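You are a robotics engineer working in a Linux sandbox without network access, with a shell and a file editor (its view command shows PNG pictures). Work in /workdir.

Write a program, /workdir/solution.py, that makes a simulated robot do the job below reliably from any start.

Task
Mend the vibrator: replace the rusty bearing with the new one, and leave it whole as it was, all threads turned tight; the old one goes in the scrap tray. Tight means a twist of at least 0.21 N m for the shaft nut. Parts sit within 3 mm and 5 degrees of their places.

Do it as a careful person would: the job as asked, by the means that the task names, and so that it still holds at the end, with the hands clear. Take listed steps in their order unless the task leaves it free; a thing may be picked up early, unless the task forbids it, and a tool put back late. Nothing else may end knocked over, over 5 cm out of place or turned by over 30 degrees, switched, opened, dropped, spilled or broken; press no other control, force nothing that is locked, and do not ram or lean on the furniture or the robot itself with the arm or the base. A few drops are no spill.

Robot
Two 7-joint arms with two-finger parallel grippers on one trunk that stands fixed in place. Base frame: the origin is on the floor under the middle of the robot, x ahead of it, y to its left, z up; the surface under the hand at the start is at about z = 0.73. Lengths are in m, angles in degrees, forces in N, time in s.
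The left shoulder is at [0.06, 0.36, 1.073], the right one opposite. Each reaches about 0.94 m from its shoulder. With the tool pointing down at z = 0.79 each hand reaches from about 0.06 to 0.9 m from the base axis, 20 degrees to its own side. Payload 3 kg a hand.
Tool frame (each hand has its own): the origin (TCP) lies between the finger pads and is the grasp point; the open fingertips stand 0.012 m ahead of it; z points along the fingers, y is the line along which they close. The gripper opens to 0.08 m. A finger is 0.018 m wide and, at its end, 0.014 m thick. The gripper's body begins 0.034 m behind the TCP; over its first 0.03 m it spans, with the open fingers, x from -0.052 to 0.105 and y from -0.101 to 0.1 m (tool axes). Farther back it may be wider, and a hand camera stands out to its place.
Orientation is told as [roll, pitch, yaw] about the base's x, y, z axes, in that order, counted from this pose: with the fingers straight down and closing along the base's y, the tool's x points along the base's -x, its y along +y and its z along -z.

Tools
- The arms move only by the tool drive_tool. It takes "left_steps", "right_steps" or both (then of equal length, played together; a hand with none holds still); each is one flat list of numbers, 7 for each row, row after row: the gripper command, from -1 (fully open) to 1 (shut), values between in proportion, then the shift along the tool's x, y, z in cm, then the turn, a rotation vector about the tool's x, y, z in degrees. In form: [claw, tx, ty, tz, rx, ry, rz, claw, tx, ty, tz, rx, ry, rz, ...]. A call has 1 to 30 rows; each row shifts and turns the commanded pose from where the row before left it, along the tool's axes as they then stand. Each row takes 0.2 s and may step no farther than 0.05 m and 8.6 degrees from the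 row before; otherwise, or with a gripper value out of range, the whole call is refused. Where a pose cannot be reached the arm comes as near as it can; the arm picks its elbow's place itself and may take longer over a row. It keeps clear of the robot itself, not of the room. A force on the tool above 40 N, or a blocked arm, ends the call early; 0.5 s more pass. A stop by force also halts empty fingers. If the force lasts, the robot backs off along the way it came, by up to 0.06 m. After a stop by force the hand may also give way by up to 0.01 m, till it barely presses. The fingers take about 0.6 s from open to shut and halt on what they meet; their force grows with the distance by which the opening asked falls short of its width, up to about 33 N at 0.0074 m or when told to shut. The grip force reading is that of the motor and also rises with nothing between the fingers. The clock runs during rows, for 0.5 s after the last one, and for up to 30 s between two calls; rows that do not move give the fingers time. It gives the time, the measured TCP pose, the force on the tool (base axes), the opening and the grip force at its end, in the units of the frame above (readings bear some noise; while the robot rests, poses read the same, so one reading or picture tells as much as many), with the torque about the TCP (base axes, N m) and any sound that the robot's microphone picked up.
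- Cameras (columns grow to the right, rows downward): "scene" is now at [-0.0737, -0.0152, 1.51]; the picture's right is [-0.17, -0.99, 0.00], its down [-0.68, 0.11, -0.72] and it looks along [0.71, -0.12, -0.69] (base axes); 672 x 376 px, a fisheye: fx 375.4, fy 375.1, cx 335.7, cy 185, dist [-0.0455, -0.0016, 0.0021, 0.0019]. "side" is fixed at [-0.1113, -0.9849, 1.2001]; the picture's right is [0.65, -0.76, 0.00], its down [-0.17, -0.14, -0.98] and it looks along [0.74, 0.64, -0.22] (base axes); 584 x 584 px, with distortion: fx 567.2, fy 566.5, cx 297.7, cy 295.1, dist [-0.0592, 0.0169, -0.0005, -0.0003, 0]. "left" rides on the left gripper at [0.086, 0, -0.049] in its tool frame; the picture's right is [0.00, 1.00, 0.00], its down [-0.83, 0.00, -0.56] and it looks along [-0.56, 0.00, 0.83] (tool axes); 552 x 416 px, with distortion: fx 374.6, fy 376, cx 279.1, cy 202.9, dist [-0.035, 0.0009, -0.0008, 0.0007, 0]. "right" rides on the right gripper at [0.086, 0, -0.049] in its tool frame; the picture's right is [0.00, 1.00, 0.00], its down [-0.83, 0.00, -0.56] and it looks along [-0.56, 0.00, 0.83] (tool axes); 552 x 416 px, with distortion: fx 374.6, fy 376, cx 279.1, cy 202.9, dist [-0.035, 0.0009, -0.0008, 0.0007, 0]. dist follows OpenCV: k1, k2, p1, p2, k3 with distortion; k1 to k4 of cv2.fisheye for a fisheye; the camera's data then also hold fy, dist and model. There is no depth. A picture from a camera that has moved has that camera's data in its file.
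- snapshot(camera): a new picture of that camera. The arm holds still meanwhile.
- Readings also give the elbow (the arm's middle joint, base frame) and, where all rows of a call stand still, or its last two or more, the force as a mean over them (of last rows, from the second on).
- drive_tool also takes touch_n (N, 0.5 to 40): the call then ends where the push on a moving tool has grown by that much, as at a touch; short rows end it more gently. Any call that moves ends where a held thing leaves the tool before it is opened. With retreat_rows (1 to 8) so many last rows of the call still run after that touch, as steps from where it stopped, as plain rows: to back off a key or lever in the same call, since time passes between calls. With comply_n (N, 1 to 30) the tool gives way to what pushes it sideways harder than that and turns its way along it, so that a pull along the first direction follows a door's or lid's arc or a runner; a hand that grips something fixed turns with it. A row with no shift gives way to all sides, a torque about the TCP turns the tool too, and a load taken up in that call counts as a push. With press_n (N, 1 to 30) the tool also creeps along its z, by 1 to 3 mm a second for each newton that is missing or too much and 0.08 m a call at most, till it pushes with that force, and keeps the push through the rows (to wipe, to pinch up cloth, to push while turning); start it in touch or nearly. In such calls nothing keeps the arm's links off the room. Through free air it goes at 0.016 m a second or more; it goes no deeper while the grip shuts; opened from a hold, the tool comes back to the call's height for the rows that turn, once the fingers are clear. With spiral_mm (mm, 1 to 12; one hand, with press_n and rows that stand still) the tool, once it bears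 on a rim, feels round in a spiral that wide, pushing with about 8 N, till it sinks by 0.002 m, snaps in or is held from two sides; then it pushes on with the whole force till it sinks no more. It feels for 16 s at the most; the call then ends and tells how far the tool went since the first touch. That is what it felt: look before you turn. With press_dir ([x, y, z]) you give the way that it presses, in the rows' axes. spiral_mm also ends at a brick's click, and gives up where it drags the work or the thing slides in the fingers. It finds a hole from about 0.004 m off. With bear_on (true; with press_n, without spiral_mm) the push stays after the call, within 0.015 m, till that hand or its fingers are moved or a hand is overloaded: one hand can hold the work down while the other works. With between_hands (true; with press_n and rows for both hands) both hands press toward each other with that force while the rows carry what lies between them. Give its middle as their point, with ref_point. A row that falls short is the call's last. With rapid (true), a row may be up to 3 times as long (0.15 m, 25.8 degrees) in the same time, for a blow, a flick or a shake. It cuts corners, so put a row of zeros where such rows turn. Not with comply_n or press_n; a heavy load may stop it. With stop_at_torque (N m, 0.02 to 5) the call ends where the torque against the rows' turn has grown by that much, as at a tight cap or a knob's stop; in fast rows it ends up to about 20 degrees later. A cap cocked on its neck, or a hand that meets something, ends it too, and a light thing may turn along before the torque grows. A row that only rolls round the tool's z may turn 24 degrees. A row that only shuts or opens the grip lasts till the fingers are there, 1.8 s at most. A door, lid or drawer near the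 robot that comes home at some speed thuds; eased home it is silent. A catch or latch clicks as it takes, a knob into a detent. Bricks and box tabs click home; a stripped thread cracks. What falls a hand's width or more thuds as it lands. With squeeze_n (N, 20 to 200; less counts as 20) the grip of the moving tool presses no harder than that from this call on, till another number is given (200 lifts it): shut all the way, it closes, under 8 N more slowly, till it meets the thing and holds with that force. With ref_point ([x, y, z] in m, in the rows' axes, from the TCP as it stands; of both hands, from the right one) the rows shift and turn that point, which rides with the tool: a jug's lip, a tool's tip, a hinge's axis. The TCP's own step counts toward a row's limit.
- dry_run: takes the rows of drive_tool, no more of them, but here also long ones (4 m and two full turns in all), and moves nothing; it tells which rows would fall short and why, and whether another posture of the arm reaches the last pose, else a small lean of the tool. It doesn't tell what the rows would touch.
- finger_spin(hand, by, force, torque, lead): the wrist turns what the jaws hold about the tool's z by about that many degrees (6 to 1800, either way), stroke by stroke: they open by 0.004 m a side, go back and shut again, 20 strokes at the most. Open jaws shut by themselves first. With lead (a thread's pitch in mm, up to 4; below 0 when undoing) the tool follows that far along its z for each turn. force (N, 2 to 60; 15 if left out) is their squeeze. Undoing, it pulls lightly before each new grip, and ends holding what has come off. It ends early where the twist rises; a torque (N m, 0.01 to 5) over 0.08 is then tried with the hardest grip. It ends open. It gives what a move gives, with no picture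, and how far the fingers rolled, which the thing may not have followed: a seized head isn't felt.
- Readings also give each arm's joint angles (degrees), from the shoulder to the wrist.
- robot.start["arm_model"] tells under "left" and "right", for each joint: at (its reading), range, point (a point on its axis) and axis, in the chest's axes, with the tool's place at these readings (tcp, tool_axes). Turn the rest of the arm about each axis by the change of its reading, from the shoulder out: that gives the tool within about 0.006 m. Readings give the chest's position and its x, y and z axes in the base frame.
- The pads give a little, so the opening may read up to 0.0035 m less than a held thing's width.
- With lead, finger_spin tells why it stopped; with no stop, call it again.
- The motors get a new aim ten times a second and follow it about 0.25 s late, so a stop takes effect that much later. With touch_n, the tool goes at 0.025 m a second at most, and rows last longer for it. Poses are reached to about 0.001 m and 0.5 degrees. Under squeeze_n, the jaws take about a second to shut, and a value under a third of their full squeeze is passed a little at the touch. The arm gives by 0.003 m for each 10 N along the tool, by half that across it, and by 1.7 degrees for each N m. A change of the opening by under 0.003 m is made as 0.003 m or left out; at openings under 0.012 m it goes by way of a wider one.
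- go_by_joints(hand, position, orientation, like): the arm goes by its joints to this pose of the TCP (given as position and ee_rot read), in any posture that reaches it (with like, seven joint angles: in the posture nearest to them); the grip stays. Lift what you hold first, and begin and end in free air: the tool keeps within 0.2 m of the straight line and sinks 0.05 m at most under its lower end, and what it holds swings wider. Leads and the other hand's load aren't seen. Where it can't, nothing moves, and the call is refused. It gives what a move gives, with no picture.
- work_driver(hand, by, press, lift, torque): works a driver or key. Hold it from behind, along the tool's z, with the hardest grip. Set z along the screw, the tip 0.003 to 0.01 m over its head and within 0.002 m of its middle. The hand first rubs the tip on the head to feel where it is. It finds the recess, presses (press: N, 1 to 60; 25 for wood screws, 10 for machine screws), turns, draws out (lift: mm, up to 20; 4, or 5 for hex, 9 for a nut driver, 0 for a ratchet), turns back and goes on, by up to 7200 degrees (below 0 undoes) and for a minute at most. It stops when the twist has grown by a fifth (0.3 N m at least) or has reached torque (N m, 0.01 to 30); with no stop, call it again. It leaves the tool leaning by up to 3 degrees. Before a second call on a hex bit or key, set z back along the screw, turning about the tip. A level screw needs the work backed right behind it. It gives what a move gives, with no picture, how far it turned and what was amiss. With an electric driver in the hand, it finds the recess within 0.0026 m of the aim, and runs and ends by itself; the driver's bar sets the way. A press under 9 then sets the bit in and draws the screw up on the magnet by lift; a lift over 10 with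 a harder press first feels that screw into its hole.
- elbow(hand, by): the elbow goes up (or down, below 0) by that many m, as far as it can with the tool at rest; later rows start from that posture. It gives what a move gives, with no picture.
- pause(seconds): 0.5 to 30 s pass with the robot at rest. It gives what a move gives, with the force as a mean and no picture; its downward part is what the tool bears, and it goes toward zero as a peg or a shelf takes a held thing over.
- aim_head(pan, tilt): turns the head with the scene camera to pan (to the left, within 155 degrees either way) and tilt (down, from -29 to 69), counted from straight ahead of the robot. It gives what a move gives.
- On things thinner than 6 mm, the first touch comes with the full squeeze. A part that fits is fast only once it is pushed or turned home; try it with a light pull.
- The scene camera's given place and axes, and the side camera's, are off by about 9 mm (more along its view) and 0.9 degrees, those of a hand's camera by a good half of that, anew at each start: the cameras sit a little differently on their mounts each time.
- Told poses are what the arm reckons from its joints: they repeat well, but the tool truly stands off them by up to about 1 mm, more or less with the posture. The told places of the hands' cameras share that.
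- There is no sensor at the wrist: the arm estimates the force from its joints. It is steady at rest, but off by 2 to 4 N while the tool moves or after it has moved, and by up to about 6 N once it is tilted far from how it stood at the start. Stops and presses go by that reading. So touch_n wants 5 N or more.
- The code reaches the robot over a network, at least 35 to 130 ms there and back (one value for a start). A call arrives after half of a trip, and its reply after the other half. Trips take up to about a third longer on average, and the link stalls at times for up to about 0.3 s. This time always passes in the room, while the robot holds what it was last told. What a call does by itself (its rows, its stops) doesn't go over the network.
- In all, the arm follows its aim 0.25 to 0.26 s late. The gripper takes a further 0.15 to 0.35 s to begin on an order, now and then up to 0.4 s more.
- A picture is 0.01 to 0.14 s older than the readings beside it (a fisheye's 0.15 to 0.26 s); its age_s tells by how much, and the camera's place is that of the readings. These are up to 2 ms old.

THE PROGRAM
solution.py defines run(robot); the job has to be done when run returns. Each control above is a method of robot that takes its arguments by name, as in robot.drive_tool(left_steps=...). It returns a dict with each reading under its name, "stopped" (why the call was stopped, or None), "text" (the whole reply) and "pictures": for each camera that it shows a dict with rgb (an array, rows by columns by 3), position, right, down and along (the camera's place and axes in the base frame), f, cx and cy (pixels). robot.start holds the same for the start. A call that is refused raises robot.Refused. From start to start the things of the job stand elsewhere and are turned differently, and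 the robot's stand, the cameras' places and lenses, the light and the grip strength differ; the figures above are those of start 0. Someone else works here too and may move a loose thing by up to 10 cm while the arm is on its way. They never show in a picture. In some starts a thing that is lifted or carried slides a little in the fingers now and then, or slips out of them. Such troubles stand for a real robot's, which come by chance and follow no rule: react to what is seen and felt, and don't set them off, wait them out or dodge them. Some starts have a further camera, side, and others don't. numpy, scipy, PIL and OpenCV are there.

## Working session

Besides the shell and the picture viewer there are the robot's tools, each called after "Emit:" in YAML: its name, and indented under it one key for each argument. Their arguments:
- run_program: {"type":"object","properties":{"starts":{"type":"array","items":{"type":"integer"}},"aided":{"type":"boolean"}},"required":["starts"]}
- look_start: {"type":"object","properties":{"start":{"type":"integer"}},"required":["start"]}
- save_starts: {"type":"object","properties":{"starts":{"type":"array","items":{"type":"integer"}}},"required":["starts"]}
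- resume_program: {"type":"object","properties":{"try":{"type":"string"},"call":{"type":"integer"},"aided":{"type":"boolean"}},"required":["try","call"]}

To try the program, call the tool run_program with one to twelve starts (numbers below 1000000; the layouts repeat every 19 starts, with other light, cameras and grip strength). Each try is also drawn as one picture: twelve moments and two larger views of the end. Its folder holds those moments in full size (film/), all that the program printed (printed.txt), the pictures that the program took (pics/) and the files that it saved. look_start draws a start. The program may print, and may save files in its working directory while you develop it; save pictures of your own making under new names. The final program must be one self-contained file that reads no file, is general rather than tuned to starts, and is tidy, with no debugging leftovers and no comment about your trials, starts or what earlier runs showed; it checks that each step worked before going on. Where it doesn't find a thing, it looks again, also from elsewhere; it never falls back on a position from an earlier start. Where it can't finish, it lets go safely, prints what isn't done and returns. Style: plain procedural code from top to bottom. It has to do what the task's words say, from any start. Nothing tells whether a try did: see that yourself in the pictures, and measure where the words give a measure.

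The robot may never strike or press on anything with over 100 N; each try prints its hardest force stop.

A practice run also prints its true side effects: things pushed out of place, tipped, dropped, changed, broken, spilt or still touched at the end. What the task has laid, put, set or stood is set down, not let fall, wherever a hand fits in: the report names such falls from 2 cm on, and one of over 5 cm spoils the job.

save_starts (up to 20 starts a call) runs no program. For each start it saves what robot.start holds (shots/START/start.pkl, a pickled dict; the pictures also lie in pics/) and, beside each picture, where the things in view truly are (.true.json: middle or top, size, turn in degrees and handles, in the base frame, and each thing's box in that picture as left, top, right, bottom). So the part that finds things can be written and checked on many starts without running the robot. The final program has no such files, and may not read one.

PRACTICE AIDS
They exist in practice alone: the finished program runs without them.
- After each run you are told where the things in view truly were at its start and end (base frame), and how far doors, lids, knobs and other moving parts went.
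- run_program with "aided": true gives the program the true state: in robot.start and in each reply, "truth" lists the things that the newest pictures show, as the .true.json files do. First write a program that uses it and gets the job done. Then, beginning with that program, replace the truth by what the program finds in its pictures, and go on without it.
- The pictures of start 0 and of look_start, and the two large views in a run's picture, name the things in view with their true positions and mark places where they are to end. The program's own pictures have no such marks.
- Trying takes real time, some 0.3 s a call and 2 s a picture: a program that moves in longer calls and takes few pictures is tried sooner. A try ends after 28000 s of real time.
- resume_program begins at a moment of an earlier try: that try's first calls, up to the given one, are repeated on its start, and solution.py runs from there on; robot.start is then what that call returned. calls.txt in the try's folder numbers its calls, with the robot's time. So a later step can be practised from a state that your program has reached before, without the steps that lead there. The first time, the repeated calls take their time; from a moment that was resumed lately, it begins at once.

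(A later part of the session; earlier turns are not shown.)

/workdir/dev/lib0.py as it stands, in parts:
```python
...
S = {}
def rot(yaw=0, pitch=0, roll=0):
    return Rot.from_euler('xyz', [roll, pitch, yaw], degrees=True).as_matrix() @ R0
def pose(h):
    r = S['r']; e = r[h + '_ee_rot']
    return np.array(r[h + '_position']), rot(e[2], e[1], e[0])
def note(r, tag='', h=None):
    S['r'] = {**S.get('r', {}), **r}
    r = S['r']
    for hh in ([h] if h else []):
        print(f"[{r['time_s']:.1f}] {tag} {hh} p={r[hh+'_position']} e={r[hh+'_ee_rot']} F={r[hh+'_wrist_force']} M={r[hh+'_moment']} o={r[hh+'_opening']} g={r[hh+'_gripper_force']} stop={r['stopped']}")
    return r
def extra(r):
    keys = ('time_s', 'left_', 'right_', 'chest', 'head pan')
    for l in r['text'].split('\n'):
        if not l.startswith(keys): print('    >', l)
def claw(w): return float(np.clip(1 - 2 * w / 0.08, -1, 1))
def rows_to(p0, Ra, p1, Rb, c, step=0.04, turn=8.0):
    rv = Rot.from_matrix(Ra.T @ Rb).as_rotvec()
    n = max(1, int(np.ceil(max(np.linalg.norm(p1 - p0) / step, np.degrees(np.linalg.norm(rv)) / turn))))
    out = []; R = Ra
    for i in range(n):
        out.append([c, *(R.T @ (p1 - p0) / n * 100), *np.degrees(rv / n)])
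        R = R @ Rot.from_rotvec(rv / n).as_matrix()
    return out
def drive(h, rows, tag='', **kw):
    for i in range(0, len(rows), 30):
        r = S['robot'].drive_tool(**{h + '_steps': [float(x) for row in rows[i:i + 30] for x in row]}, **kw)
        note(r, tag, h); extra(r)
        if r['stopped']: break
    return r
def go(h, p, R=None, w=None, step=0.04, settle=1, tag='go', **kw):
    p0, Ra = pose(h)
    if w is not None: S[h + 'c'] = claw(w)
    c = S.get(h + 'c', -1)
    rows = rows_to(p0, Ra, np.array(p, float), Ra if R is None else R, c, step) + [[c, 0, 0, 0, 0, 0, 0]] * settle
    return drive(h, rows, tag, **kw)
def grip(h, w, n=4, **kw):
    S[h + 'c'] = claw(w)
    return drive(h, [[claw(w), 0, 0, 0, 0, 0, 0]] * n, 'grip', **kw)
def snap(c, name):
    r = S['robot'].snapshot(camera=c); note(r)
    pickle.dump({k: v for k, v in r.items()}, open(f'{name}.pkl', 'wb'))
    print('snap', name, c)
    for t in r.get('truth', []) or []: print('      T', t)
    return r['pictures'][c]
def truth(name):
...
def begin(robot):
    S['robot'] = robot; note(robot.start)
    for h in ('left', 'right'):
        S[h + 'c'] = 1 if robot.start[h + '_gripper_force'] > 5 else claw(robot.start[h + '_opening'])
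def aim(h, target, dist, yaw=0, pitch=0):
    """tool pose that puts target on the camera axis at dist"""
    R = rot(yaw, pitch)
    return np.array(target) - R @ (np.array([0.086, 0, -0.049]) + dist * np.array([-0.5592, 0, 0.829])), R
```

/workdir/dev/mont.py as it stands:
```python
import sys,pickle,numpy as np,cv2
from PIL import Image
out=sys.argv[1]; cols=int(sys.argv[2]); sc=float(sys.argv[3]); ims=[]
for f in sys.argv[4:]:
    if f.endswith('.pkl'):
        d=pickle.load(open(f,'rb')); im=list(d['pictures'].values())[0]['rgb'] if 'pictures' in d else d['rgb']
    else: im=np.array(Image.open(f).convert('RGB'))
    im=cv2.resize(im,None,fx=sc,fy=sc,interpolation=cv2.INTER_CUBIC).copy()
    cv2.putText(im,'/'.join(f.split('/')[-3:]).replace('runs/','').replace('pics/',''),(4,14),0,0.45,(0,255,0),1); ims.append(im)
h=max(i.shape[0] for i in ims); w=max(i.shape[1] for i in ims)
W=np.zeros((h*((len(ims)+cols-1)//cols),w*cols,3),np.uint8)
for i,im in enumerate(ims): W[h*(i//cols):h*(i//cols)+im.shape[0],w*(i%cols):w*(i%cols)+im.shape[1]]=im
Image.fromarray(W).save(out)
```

View /tmp/a.png

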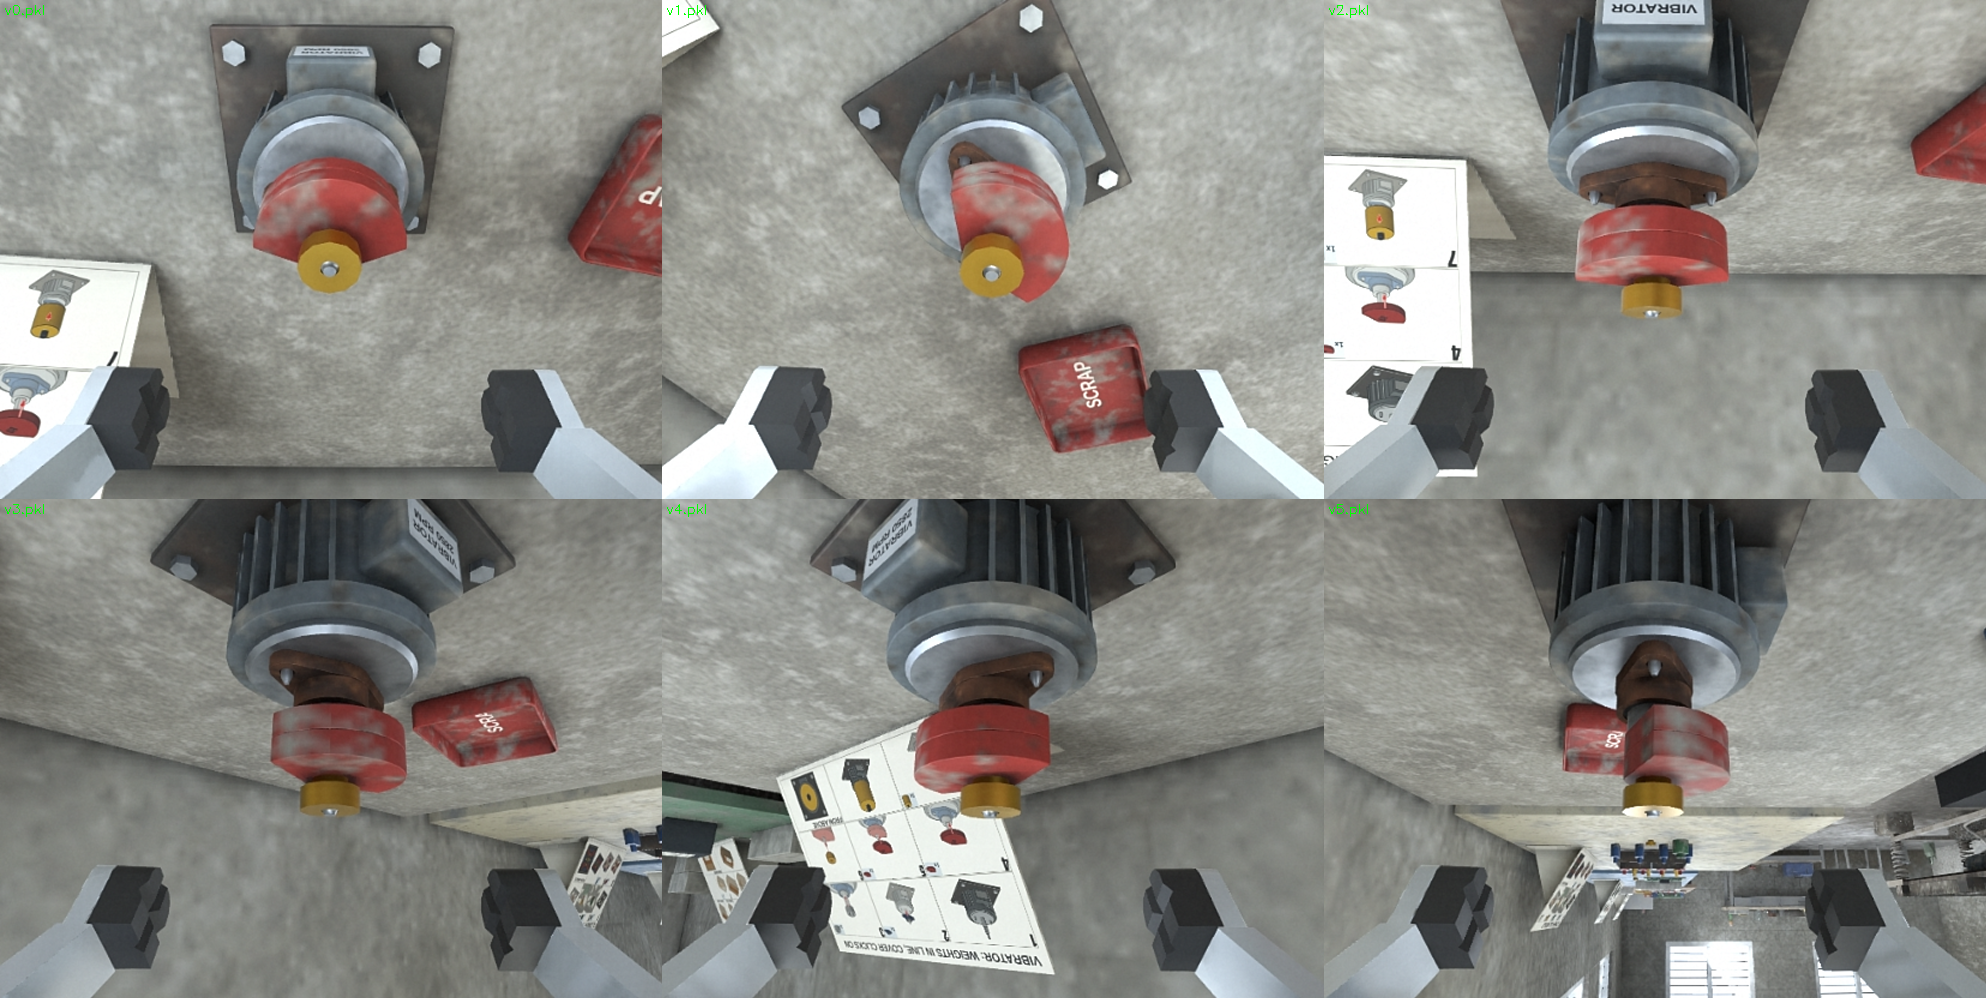

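View /tmp/b.png

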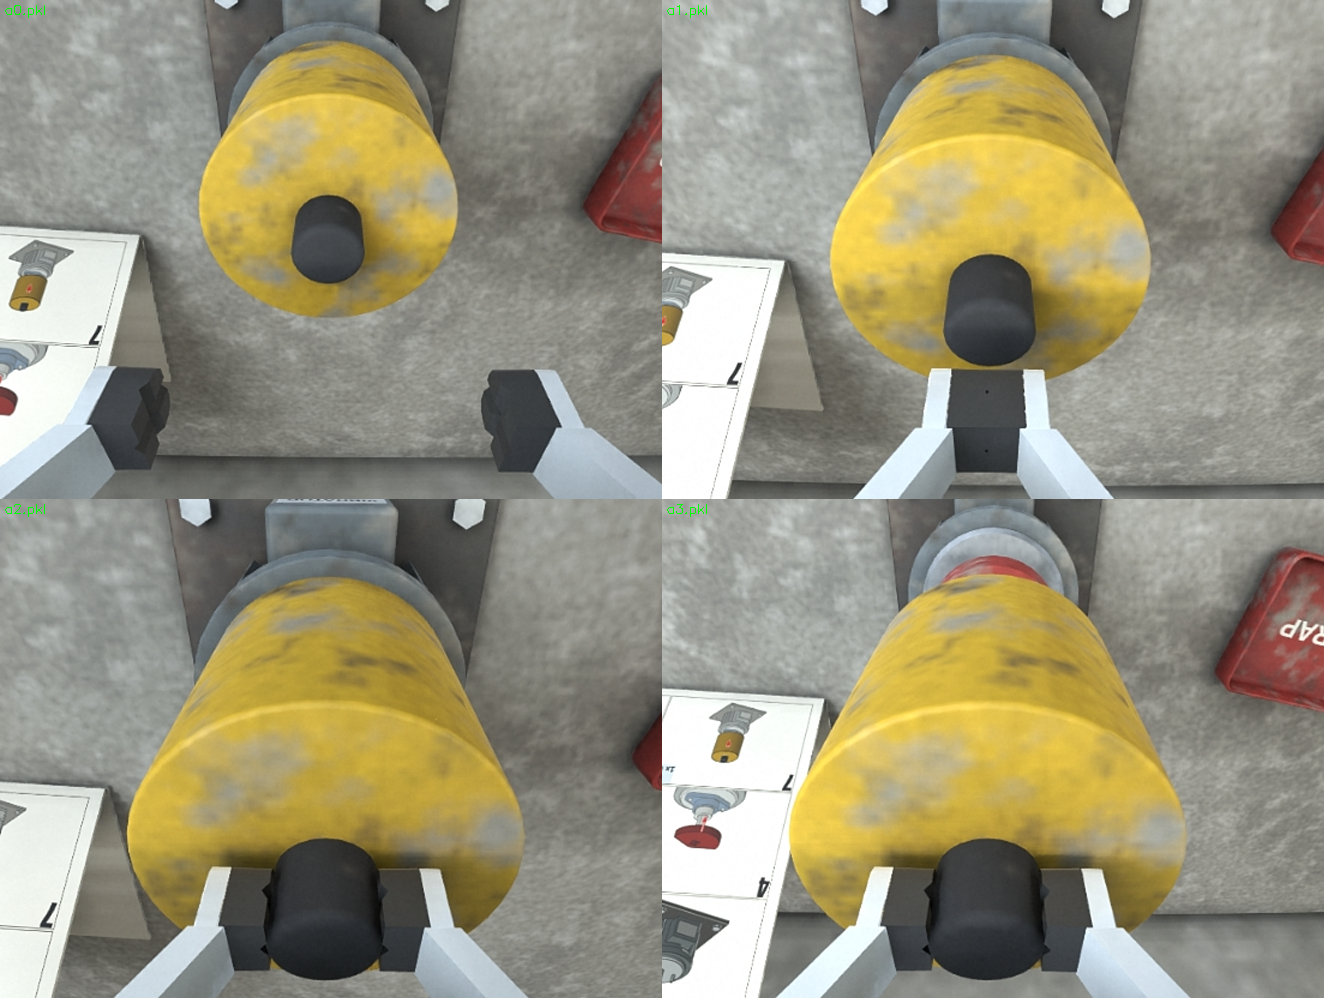

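```bash
cd /workdir/dev && python - <<'E'
s=open('lib0.py').read()
s=s.replace('''def drive(h, rows, tag='', **kw):
    for i in range(0, len(rows), 30):
        r = S['robot'].drive_tool(**{h + '_steps': [float(x) for row in rows[i:i + 30] for x in row]}, **kw)
        note(r, tag, h); extra(r)
        if r['stopped']: break
    return r''','''def cmd(h):
    return S.get(h + 'cmd') or pose(h)
def sync(h): S[h + 'cmd'] = pose(h)
def drive(h, rows, tag='', **kw):
    for i in range(0, len(rows), 30):
        p, R = cmd(h)
        r = S['robot'].drive_tool(**{h + '_steps': [float(x) for row in rows[i:i + 30] for x in row]}, **kw)
        for row in rows[i:i + 30]:
            p = p + R @ np.array(row[1:4]) / 100; R = R @ Rot.from_rotvec(np.radians(row[4:7])).as_matrix()
        S[h + 'cmd'] = (p, R)
        note(r, tag, h); extra(r)
        if r['stopped'] or 'press_n' in kw or 'comply_n' in kw: sync(h)
        if r['stopped']: break
    return r
def spin(h, **kw):
    r = S['robot'].finger_spin(hand=h, **kw); note(r, 'spin', h); extra(r); sync(h); S[h + 'c'] = claw(r[h + '_opening']) if r[h + '_gripper_force'] < 3 else 1
    return r''')
s=s.replace("    p0, Ra = pose(h)\n    if w","    p0, Ra = cmd(h)\n    if w")
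s=s.replace("        if not l.startswith(keys): print","        if not l.startswith(keys) and 'joints allow' not in l and l != r['stopped']: print")
s=s.replace("    for t in r.get('truth', []) or []: print('      T', t)","    for t in r.get('truth', []) or []:\n        if 'centre' in t and t['name'] not in ('leaflet','scrap tray'): print('      T', t['name'], t['centre'], t['yaw'], t['tilt'])")
open('lib0.py','w').write(s)
E
cat > e2.py <<'E'
def views(h, c, name, z=0.86, lst=((0, 0, 0.18), (0, -35, 0.2), (90, -35, 0.2), (0, 25, 0.16))):
    for i, (yaw, pitch, d) in enumerate(lst):
        p, R = aim(h, [c[0], c[1], z], d, yaw, pitch)
        go(h, p, R)
        snap(h, f'{name}{i}')
def run(robot):
    begin(robot)
    c = np.array([0.73, -0.15]); h = 'right'
    go(h, [*c, 0.95], rot(0), w=0.05)
    go(h, [*c, 0.8875], rot(0), step=0.01)
    grip(h, 0)
    snap(h, 'n0')
    drive(h, [[1, 0, 0, 0, 0, 0, -3]] * 10, 'undo', stop_at_torque=0.5)
    drive(h, [[1, 0, 0, 0, 0, 0, 0]] * 3, 'still')
    snap(h, 'n1')
    for k in range(4):
        r = spin(h, by=-720, lead=-1.5, force=30)
        snap(h, f'n{2+k}')
        if r[h + '_gripper_force'] > 3: break
    p, R = pose(h)
    go(h, p + [0, 0, 0.04], step=0.005)
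    snap(h, 'n7')
    go(h, [0.6, -0.3, 0.95], rot(0))
    go(h, [0.6, -0.3, 0.76], rot(0))
    go(h, [0.6, -0.3, 0.73], rot(0), step=0.003, touch_n=6)
    grip(h, 0.06)
    go(h, [0.6, -0.3, 0.85], rot(0))
    snap(h, 'n8')
    go(h, [0.6, -0.3, 0.97], rot(0))
    views(h, c, 'w', 0.875)
E
cat lib0.py e2.py > ../solution.py
```

```text
(no output)
```

Emit:
resume_program:
  try: "002_start0"
  call: 26
  aided: true

```text
start 0: the program ran to its end; ended at 245 s after 30 calls; force stops 1, the hardest at 40 N; side effects: none; picture: runs/003_start0/film.png
truly, at the start (base frame, m): new bearing middle [0.436, -0.072, 0.74], turned -19.0 degrees; weight cover middle [0.73, -0.15, 0.867], turned -90.0 degrees; scrap tray top [0.778, 0.143, 0.734], turned -102.0 degrees
truly, at the end (base frame, m): new bearing middle [0.436, -0.072, 0.74], turned -19.0 degrees; half-moon weight middle [0.718, -0.15, 0.855], turned -90.0 degrees; half-moon weight middle [0.718, -0.15, 0.867], turned -90.0 degrees; shaft nut middle [0.802, -0.327, 0.738], turned -146.0 degrees; weight cover middle [0.5, -0.449, 0.786], turned -90.0 degrees; rusty bearing middle [0.73, -0.15, 0.827], turned -90.0 degrees; scrap tray top [0.778, 0.143, 0.734], turned -102.0 degrees; leaflet middle [0.928, -0.526, 0.863], turned -94.0 degrees; scrap tray middle [0.778, 0.143, 0.745], turned -102.0 degrees
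.2038, 0.9419] e=[-0.4, 0.1, -98.3] F=[-0.2, -0.1, -0.3] M=[0.01, -0.01, 0.13] o=0.0603 g=0.0 stop=None
    > right hand out of reach, approached as far as the arm can: row 1 (row 1: joint 7 at its end (1 is at the shoulder); short by 0.035 m and 0.0 degrees)
    > stops so far: 1, the hardest at 40 N
snap w0 right
      T new bearing [0.436, -0.072, 0.74] -19.0 0
      T half-moon weight [0.718, -0.15, 0.855] -90.0 0
      T half-moon weight [0.718, -0.15, 0.867] -90.0 0
      T shaft nut [0.802, -0.327, 0.738] -146.0 0
      T weight cover [0.5, -0.449, 0.786] -90.0 0
[240.4] go right p=[0.6976, -0.1389, 0.926] e=[-0.7, -31.4, -98.2] F=[-1.9, 2.1, -1.3] M=[-0.14, -0.24, 0.18] o=0.0603 g=0.0 stop=None
    > right hand out of reach, approached as far as the arm can: row 5 (row 5: joint 7 at its end (1 is at the shoulder); short by 0.009 m and 4.0 degrees)
    > stops so far: 1, the hardest at 40 N
snap w1 right
      T new bearing [0.436, -0.072, 0.74] -19.0 0
      T spacer collar [0.73, -0.15, 0.843] -90.0 0
      T half-moon weight [0.718, -0.15, 0.855] -90.0 0
      T half-moon weight [0.718, -0.15, 0.867] -90.0 0
      T shaft nut [0.802, -0.327, 0.738] -146.0 0
      T weight cover [0.5, -0.449, 0.786] -90.0 0
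      T rusty bearing [0.73, -0.15, 0.827] -90.0 0
[241.3] go right p=[0.6967, -0.1404, 0.9252] e=[-0.7, -31.3, -98.2] F=[-2.4, 1.8, -0.4] M=[-0.06, -0.22, 0.23] o=0.0603 g=0.1 stop=None
    > right hand out of reach, approached as far as the arm can: row 1 (row 1: joint 7 at its end (1 is at the shoulder); short by 0.009 m and 7.0 degrees)
    > stops so far: 1, the hardest at 40 N
snap w2 right
      T new bearing [0.436, -0.072, 0.74] -19.0 0
      T spacer collar [0.73, -0.15, 0.843] -90.0 0
      T half-moon weight [0.718, -0.15, 0.855] -90.0 0
      T half-moon weight [0.718, -0.15, 0.867] -90.0 0
      T shaft nut [0.802, -0.327, 0.738] -146.0 0
      T weight cover [0.5, -0.449, 0.786] -90.0 0
      T rusty bearing [0.73, -0.15, 0.827] -90.0 0
[244.9] go right p=[0.6516, -0.2228, 0.9168] e=[-4.3, 24.8, 169.9] F=[-0.3, 0.1, -1.0] M=[0.11, -0.05, 0.13] o=0.0603 g=0.0 stop=None
    > stops so far: 1, the hardest at 40 N
snap w3 right
      T new bearing [0.436, -0.072, 0.74] -19.0 0
      T half-moon weight [0.718, -0.15, 0.855] -90.0 0
      T half-moon weight [0.718, -0.15, 0.867] -90.0 0
      T shaft nut [0.802, -0.327, 0.738] -146.0 0
      T weight cover [0.5, -0.449, 0.786] -90.0 0
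      T rusty bearing [0.73, -0.15, 0.827] -90.0 0
```

```bash
cd /workdir; cat runs/003_start0/printed.txt | cut -c1-400 | grep -v 'T new\|T weight cover\|T half\|T rusty\|T spacer'; cd runs/003_start0;  python ../../dev/mont.py /tmp/a.png 3 1.0 n?.pkl w?.pkl
```

```text
[41.1] go right p=[0.7306, -0.1499, 0.9503] e=[0.1, 0.0, 0.0] F=[0.3, -0.4, 0.2] M=[0.06, 0.02, 0.05] o=0.0499 g=0.1 stop=None
[43.3] go right p=[0.7313, -0.1505, 0.8888] e=[0.1, -0.1, 0.0] F=[0.0, -2.4, -2.6] M=[0.24, -0.08, 0.05] o=0.0499 g=0.1 stop=None
[45.1] grip right p=[0.7312, -0.1496, 0.8889] e=[0.2, -0.1, 0.0] F=[-0.3, -2.4, -2.1] M=[0.29, -0.09, 0.04] o=0.0294 g=33.0 stop=None
snap n0 right
      T shaft nut [0.73, -0.15, 0.881] -90.0 0
[47.8] undo right p=[0.7307, -0.149, 0.8888] e=[0.2, -0.1, 29.8] F=[1.0, 2.6, -0.3] M=[0.2, -0.11, 0.0] o=0.0294 g=33.1 stop=None
[49.0] still right p=[0.7307, -0.149, 0.8888] e=[0.2, -0.1, 29.8] F=[1.0, 2.5, -0.3] M=[0.2, -0.1, -0.01] o=0.0294 g=33.2 stop=None
snap n1 right
      T shaft nut [0.73, -0.15, 0.881] -60.0 0
[103.2] spin right p=[0.7297, -0.1498, 0.8919] e=[0.4, 0.0, -149.9] F=[-0.2, 0.7, 0.1] M=[-0.02, -0.14, -0.16] o=0.0453 g=0.0 stop=None
    > fingers rolled: -720.0
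    > strokes: 5
snap n2 right
      T shaft nut [0.73, -0.15, 0.883] -61.0 0
[165.4] spin right p=[0.73, -0.1499, 0.8944] e=[0.1, 0.2, -149.7] F=[-0.1, 0.0, -0.1] M=[-0.06, -0.01, 0.1] o=0.0453 g=0.0 stop=None
    > fingers rolled: -720.0
    > strokes: 5
snap n3 right
      T shaft nut [0.73, -0.15, 0.886] -62.0 0
[226.0] spin right p=[0.7297, -0.1493, 0.902] e=[-0.5, 0.1, -149.2] F=[0.3, 0.9, -0.5] M=[-0.05, -0.12, -0.07] o=0.0292 g=33.0 stop=it has come off its thread and is still held
    > fingers rolled: -720.0
    > strokes: 5
    > stopped: it has come off its thread and is still held
snap n4 right
      T shaft nut [0.73, -0.149, 0.893] -61.0 0
[228.7] go right p=[0.7301, -0.1498, 0.9413] e=[-0.5, 0.1, -149.2] F=[0.1, 0.9, -0.6] M=[-0.04, -0.04, -0.03] o=0.0292 g=32.9 stop=None
snap n7 right
      T shaft nut [0.73, -0.15, 0.933] -61.0 0
[231.2] go right p=[0.686, -0.202, 0.9444] e=[-0.4, 0.1, -98.3] F=[1.0, -1.4, -0.4] M=[0.02, 0.04, 0.11] o=0.0292 g=33.1 stop=None
    > right hand out of reach, approached as far as the arm can: row 7 (row 7: joint 7 at its end (1 is at the shoulder); short by 0.005 m and 4.0 degrees)
[232.7] go right p=[0.6848, -0.2013, 0.8225] e=[-0.3, 0.1, -98.4] F=[-1.1, -1.2, 1.5] M=[0.13, -0.29, 0.08] o=0.0292 g=33.0 stop=stopped in row 5 (right hand): the force on the tool passed its limit at 40 N (the readings are from after the stop); the commanded pose is now the measured one
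    > stops so far: 1, the hardest at 40 N
[233.7] go right p=[0.6849, -0.201, 0.8225] e=[-0.4, 0.1, -98.3] F=[-0.9, -0.1, 0.9] M=[-0.14, -0.35, 0.09] o=0.0292 g=32.7 stop=stopped in row 2 (right hand): the force on the tool changed by as much as was asked; the commanded pose now lies on the row's line, as far along as the tool got
    > stops so far: 1, the hardest at 40 N
[235.5] grip right p=[0.6848, -0.2009, 0.8226] e=[-0.4, 0.1, -98.3] F=[-1.5, 0.3, 1.5] M=[-0.14, -0.36, 0.07] o=0.0603 g=0.1 stop=None
    > stops so far: 1, the hardest at 40 N
[236.3] go right p=[0.6848, -0.2009, 0.8226] e=[-0.4, 0.1, -98.3] F=[-1.5, 0.2, 1.6] M=[-0.13, -0.35, 0.07] o=0.0603 g=0.1 stop=None
    > right hand out of reach, approached as far as the arm can: row 1 (row 1: joint 7 at its end (1 is at the shoulder); short by 0.01 m and 8.0 degrees)
    > stops so far: 1, the hardest at 40 N
snap n8 right
[237.8] go right p=[0.6854, -0.2014, 0.9422] e=[-0.4, 0.1, -98.3] F=[-0.4, -0.9, 0.7] M=[0.01, -0.08, 0.01] o=0.0603 g=0.0 stop=None
    > stops so far: 1, the hardest at 40 N
[238.7] go right p=[0.6871, -0.2038, 0.9419] e=[-0.4, 0.1, -98.3] F=[-0.2, -0.1, -0.3] M=[0.01, -0.01, 0.13] o=0.0603 g=0.0 stop=None
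    > right hand out of reach, approached as far as the arm can: row 1 (row 1: joint 7 at its end (1 is at the shoulder); short by 0.035 m and 0.0 degrees)
    > stops so far: 1, the hardest at 40 N
snap w0 right
      T shaft nut [0.802, -0.327, 0.738] -146.0 0
[240.4] go right p=[0.6976, -0.1389, 0.926] e=[-0.7, -31.4, -98.2] F=[-1.9, 2.1, -1.3] M=[-0.14, -0.24, 0.18] o=0.0603 g=0.0 stop=None
    > right hand out of reach, approached as far as the arm can: row 5 (row 5: joint 7 at its end (1 is at the shoulder); short by 0.009 m and 4.0 degrees)
    > stops so far: 1, the hardest at 40 N
snap w1 right
      T shaft nut [0.802, -0.327, 0.738] -146.0 0
[241.3] go right p=[0.6967, -0.1404, 0.9252] e=[-0.7, -31.3, -98.2] F=[-2.4, 1.8, -0.4] M=[-0.06, -0.22, 0.23] o=0.0603 g=0.1 stop=None
    > right hand out of reach, approached as far as the arm can: row 1 (row 1: joint 7 at its end (1 is at the shoulder); short by 0.009 m and 7.0 degrees)
    > stops so far: 1, the hardest at 40 N
snap w2 right
      T shaft nut [0.802, -0.327, 0.738] -146.0 0
[244.9] go right p=[0.6516, -0.2228, 0.9168] e=[-4.3, 24.8, 169.9] F=[-0.3, 0.1, -1.0] M=[0.11, -0.05, 0.13] o=0.0603 g=0.0 stop=None
    > stops so far: 1, the hardest at 40 N
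snap w3 right
      T shaft nut [0.802, -0.327, 0.738] -146.0 0
```

View /tmp/a.png

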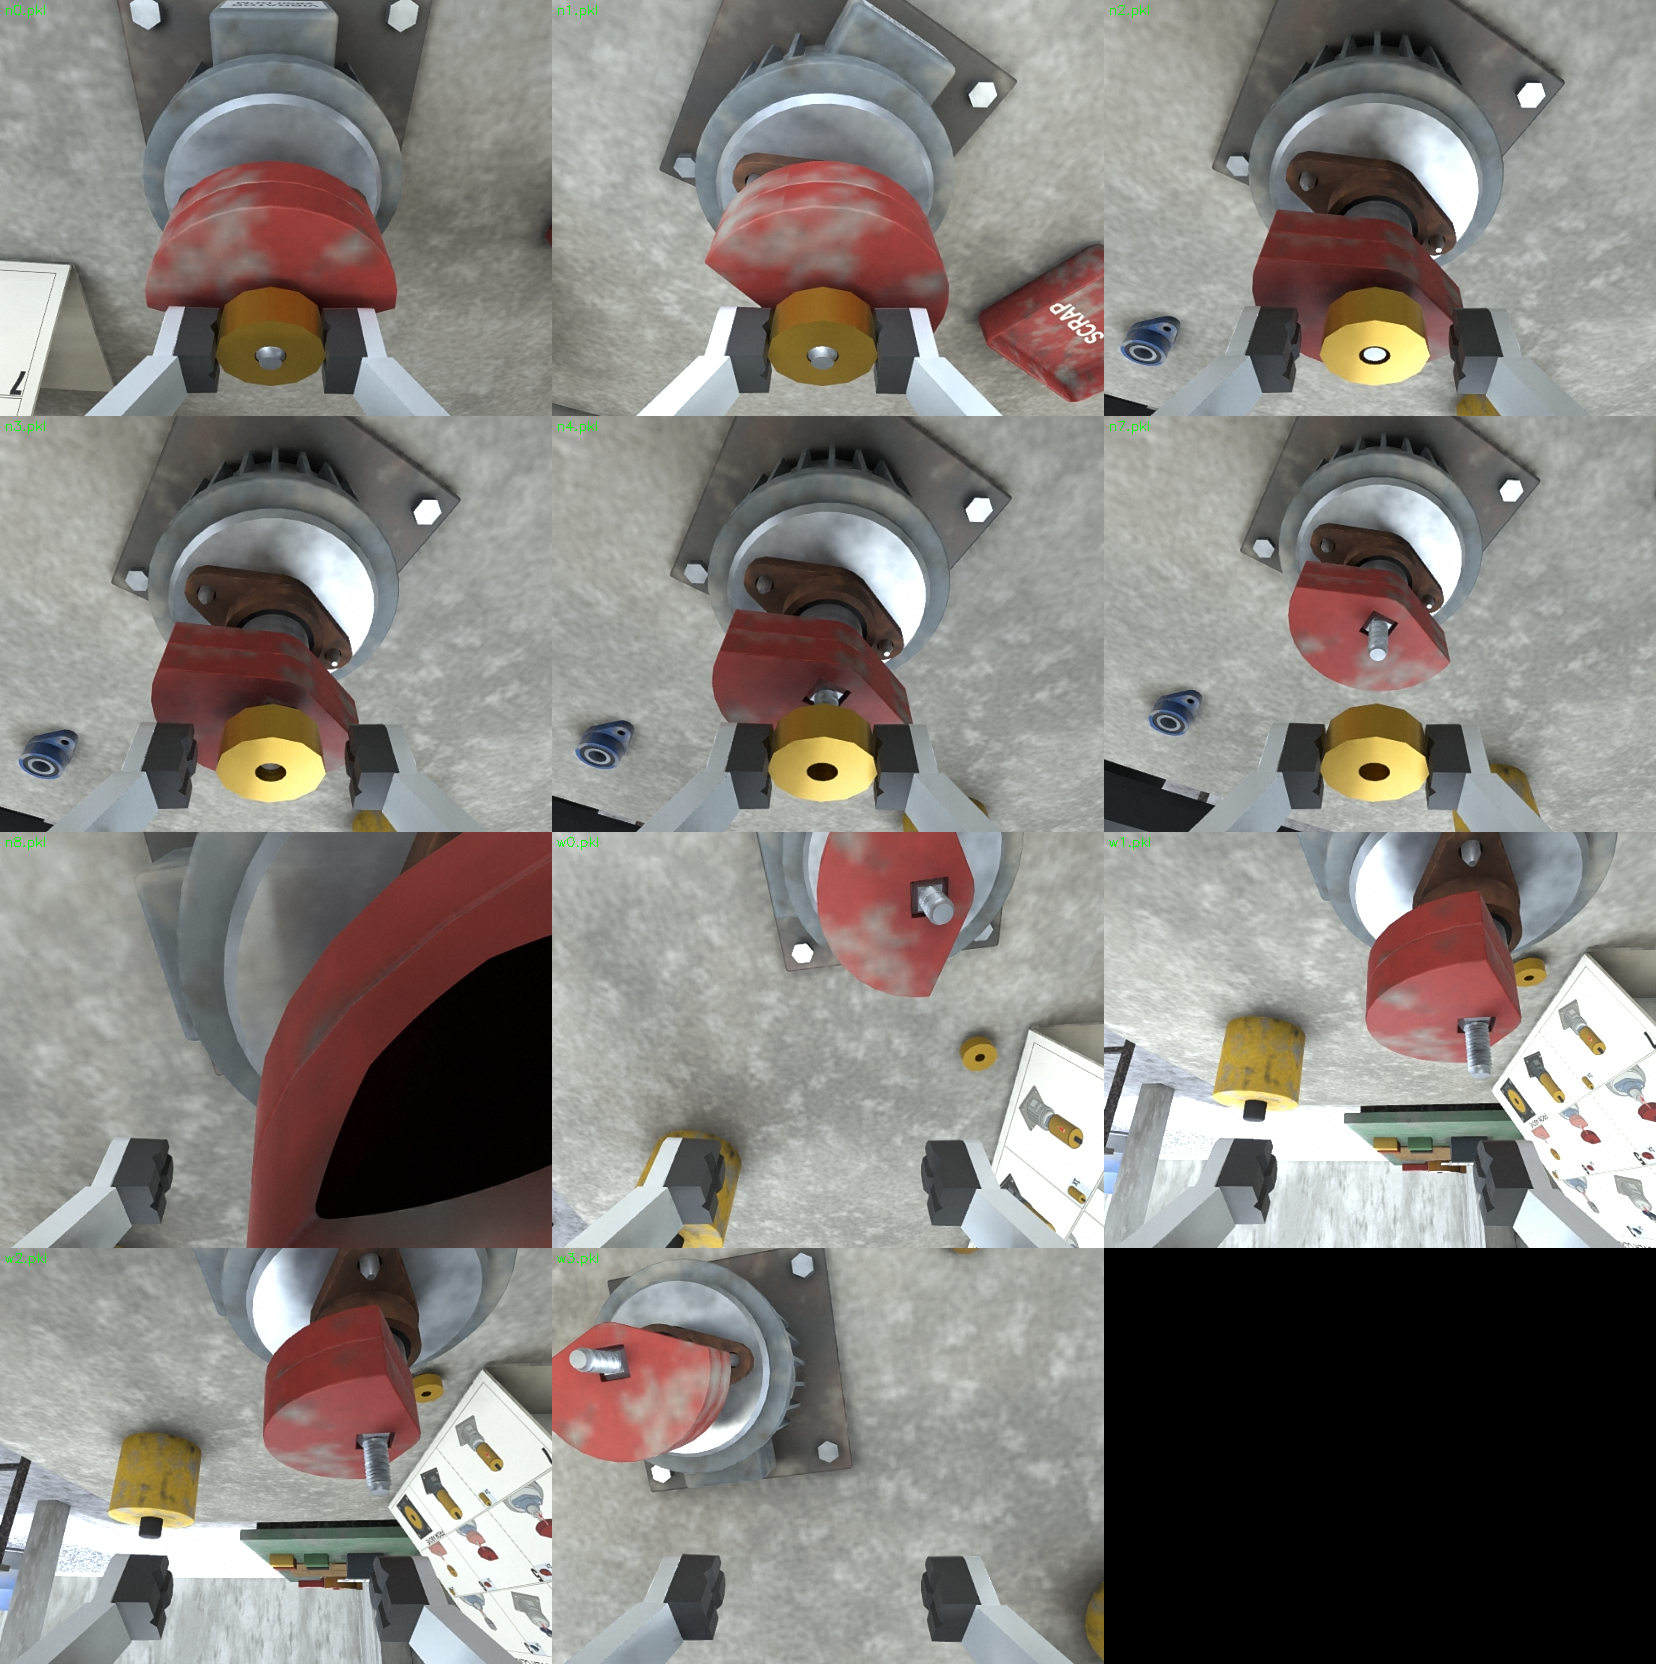

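```bash
cd /workdir/dev; sed -n 26,42p ../runs/003_start0/calls.txt; cat >> lib0.py <<'E'
def yaw_by(h, deg):
    n = int(np.ceil(abs(deg) / 20))
    return drive(h, [[S[h + 'c'], 0, 0, 0, 0, 0, -deg / n]] * n, 'yaw')
def views(h, c, name, z=0.86, lst=((0, 0, 0.18), (0, -35, 0.2), (90, -35, 0.2), (0, 25, 0.16))):
    for i, (yaw, pitch, d) in enumerate(lst):
        p, R = aim(h, [c[0], c[1], z], d, yaw, pitch)
        go(h, p, R)
        snap(h, f'{name}{i}')
def park(h, xy, z, w, name):
    go(h, [*xy, 0.96])
    go(h, [*xy, z + 0.015])
    go(h, [*xy, z - 0.01], step=0.003, touch_n=6)
    grip(h, w)
    go(h, [*xy, 0.82])
    snap(h, name)
    go(h, [*xy, 0.96])
E
cat > e3.py <<'E'
def run(robot):
    begin(robot)
    c = np.array([0.73, -0.15]); h = 'right'
    yaw_by(h, -210)
    go(h, [*c, 0.96], rot(0))
    park(h, [0.6, -0.3], 0.746, 0.06, 'p0')
    # upper weight, across hub and arc
    go(h, [c[0] - 0.012, c[1], 0.96], rot(90), w=0.075)
    go(h, [c[0] - 0.012, c[1], 0.8745], rot(90), step=0.01)
    snap(h, 'g0')
    grip(h, 0)
    snap(h, 'g1')
    go(h, [c[0] - 0.012, c[1], 0.92], step=0.004)
    snap(h, 'g2')
    park(h, [0.5, -0.25], 0.744, 0.075, 'p1')
    go(h, [c[0] - 0.012, c[1], 0.96], rot(90), w=0.075)
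    go(h, [c[0] - 0.012, c[1], 0.8625], rot(90), step=0.003, touch_n=6)
    snap(h, 'g3')
    grip(h, 0)
    go(h, [c[0] - 0.012, c[1], 0.92], step=0.004)
    snap(h, 'g4')
    park(h, [0.4, -0.25], 0.744, 0.075, 'p2')
    go(h, [*c, 0.96], rot(0), w=0.06)
    go(h, [*c, 0.90], rot(0))
    go(h, [*c, 0.84], rot(0), step=0.003, touch_n=6, tag='palm')
    snap(h, 'g5')
    go(h, [*c, 0.96], rot(0))
    views(h, c, 's', 0.855)
    go(h, [0.55, -0.15, 1.0], rot(0))
    go('left', [0.55, 0.25, 1.12], rot(0))
    p, R = aim('left', [0.55, -0.15, 1.04], 0.28, -90, -56)
    print(robot.dry_run(left_steps=[float(x) for row in rows_to(*cmd('left'), p, R, -1) for x in row])['text'])
    go('left', p, R)
    snap('left', 'h0')
    go(h, [0.55, -0.15, 1.0], rot(45))
    snap('left', 'h1')
    go(h, [0.55, -0.15, 1.0], rot(90))
    snap('left', 'h2')
E
cat lib0.py e3.py > ../solution.py
```

```text
26 38.3 s drive_tool
27 41.1 s drive_tool
28 43.3 s drive_tool
29 45.1 s drive_tool
30 45.2 s snapshot
31 47.8 s drive_tool
32 49.0 s drive_tool
33 49.1 s snapshot
34 103.2 s finger_spin
35 103.3 s snapshot
36 165.4 s finger_spin
37 165.5 s snapshot
38 226.0 s finger_spin
39 226.1 s snapshot
40 228.7 s drive_tool
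41 228.7 s snapshot
42 231.2 s drive_tool
```

Emit:
resume_program:
  try: "003_start0"
  call: 41
  aided: true

```text
start 0: the program ran to its end; ended at 325 s after 59 calls; force stops 0; side effects: none; picture: runs/004_start0/film.png
truly, at the start (base frame, m): new bearing middle [0.436, -0.072, 0.74], turned -19.0 degrees; weight cover middle [0.73, -0.15, 0.867], turned -90.0 degrees; scrap tray top [0.778, 0.143, 0.734], turned -102.0 degrees
truly, at the end (base frame, m): new bearing middle [0.436, -0.072, 0.74], turned -19.0 degrees; spacer collar middle [0.73, -0.15, 0.843], turned -90.0 degrees; half-moon weight middle [0.399, -0.25, 0.736], turned -90.0 degrees; half-moon weight middle [0.501, -0.251, 0.736], turned -90.0 degrees; shaft nut middle [0.6, -0.301, 0.738], turned 88.0 degrees; weight cover middle [0.5, -0.449, 0.786], turned -90.0 degrees; rusty bearing middle [0.73, -0.15, 0.827], turned -90.0 degrees; scrap tray top [0.778, 0.143, 0.734], turned -102.0 degrees; scrap tray middle [0.778, 0.143, 0.745], turned -102.0 degrees
-0.449, 0.786] -90.0 0
      T rusty bearing [0.73, -0.15, 0.827] -90.0 0
[312.4] go right p=[0.758, -0.1583, 0.9326] e=[4.4, 20.5, 9.1] F=[-0.2, 2.4, -0.8] M=[-0.4, -0.15, 0.21] o=0.0596 g=0.1 stop=None
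    > right hand out of reach, approached as far as the arm can: row 14 (row 14: the arm is stretched; short by 0.007 m and 7.0 degrees)
snap s3 right
      T new bearing [0.436, -0.072, 0.74] -19.0 0
      T spacer collar [0.73, -0.15, 0.843] -90.0 0
      T half-moon weight [0.399, -0.25, 0.736] -90.0 0
      T half-moon weight [0.501, -0.251, 0.736] -90.0 0
      T shaft nut [0.6, -0.301, 0.738] 88.0 0
      T weight cover [0.5, -0.449, 0.786] -90.0 0
      T rusty bearing [0.73, -0.15, 0.827] -90.0 0
[315.2] go right p=[0.5438, -0.191, 0.9835] e=[4.2, -4.6, 7.4] F=[0.7, 0.0, -1.4] M=[0.05, 0.1, 0.02] o=0.0596 g=0.1 stop=None
[316.8] go left p=[0.5496, 0.2494, 1.1197] e=[0.0, 0.1, 0.0] F=[-2.2, 0.4, -0.5] M=[-0.01, -0.31, 0.06] o=0.08 g=0.0 stop=None
every row is in reach
[320.3] go left p=[0.5501, 0.0414, 1.0839] e=[0.1, -56.0, -90.1] F=[-2.4, -0.4, 1.0] M=[0.24, -0.36, 0.28] o=0.08 g=0.0 stop=None
snap h0 left
      T new bearing [0.436, -0.072, 0.74] -19.0 0
      T spacer collar [0.73, -0.15, 0.843] -90.0 0
      T half-moon weight [0.399, -0.25, 0.736] -90.0 0
      T half-moon weight [0.501, -0.251, 0.736] -90.0 0
      T shaft nut [0.6, -0.301, 0.738] 88.0 0
      T weight cover [0.5, -0.449, 0.786] -90.0 0
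      T rusty bearing [0.73, -0.15, 0.827] -90.0 0
[322.3] go right p=[0.5439, -0.1909, 0.9836] e=[-0.1, -6.4, 52.5] F=[0.5, -0.3, -0.8] M=[0.16, -0.07, 0.1] o=0.0596 g=0.1 stop=None
snap h1 left
      T new bearing [0.436, -0.072, 0.74] -19.0 0
      T spacer collar [0.73, -0.15, 0.843] -90.0 0
      T half-moon weight [0.399, -0.25, 0.736] -90.0 0
      T half-moon weight [0.501, -0.251, 0.736] -90.0 0
      T shaft nut [0.6, -0.301, 0.738] 88.0 0
      T weight cover [0.5, -0.449, 0.786] -90.0 0
      T rusty bearing [0.73, -0.15, 0.827] -90.0 0
[324.4] go right p=[0.5439, -0.1915, 0.9837] e=[-4.1, -4.2, 97.6] F=[0.3, -0.1, 0.2] M=[0.07, -0.01, 0.19] o=0.0596 g=0.0 stop=None
snap h2 left
      T new bearing [0.436, -0.072, 0.74] -19.0 0
      T spacer collar [0.73, -0.15, 0.843] -90.0 0
      T half-moon weight [0.399, -0.25, 0.736] -90.0 0
      T half-moon weight [0.501, -0.251, 0.736] -90.0 0
      T shaft nut [0.6, -0.301, 0.738] 88.0 0
      T weight cover [0.5, -0.449, 0.786] -90.0 0
      T rusty bearing [0.73, -0.15, 0.827] -90.0 0
```

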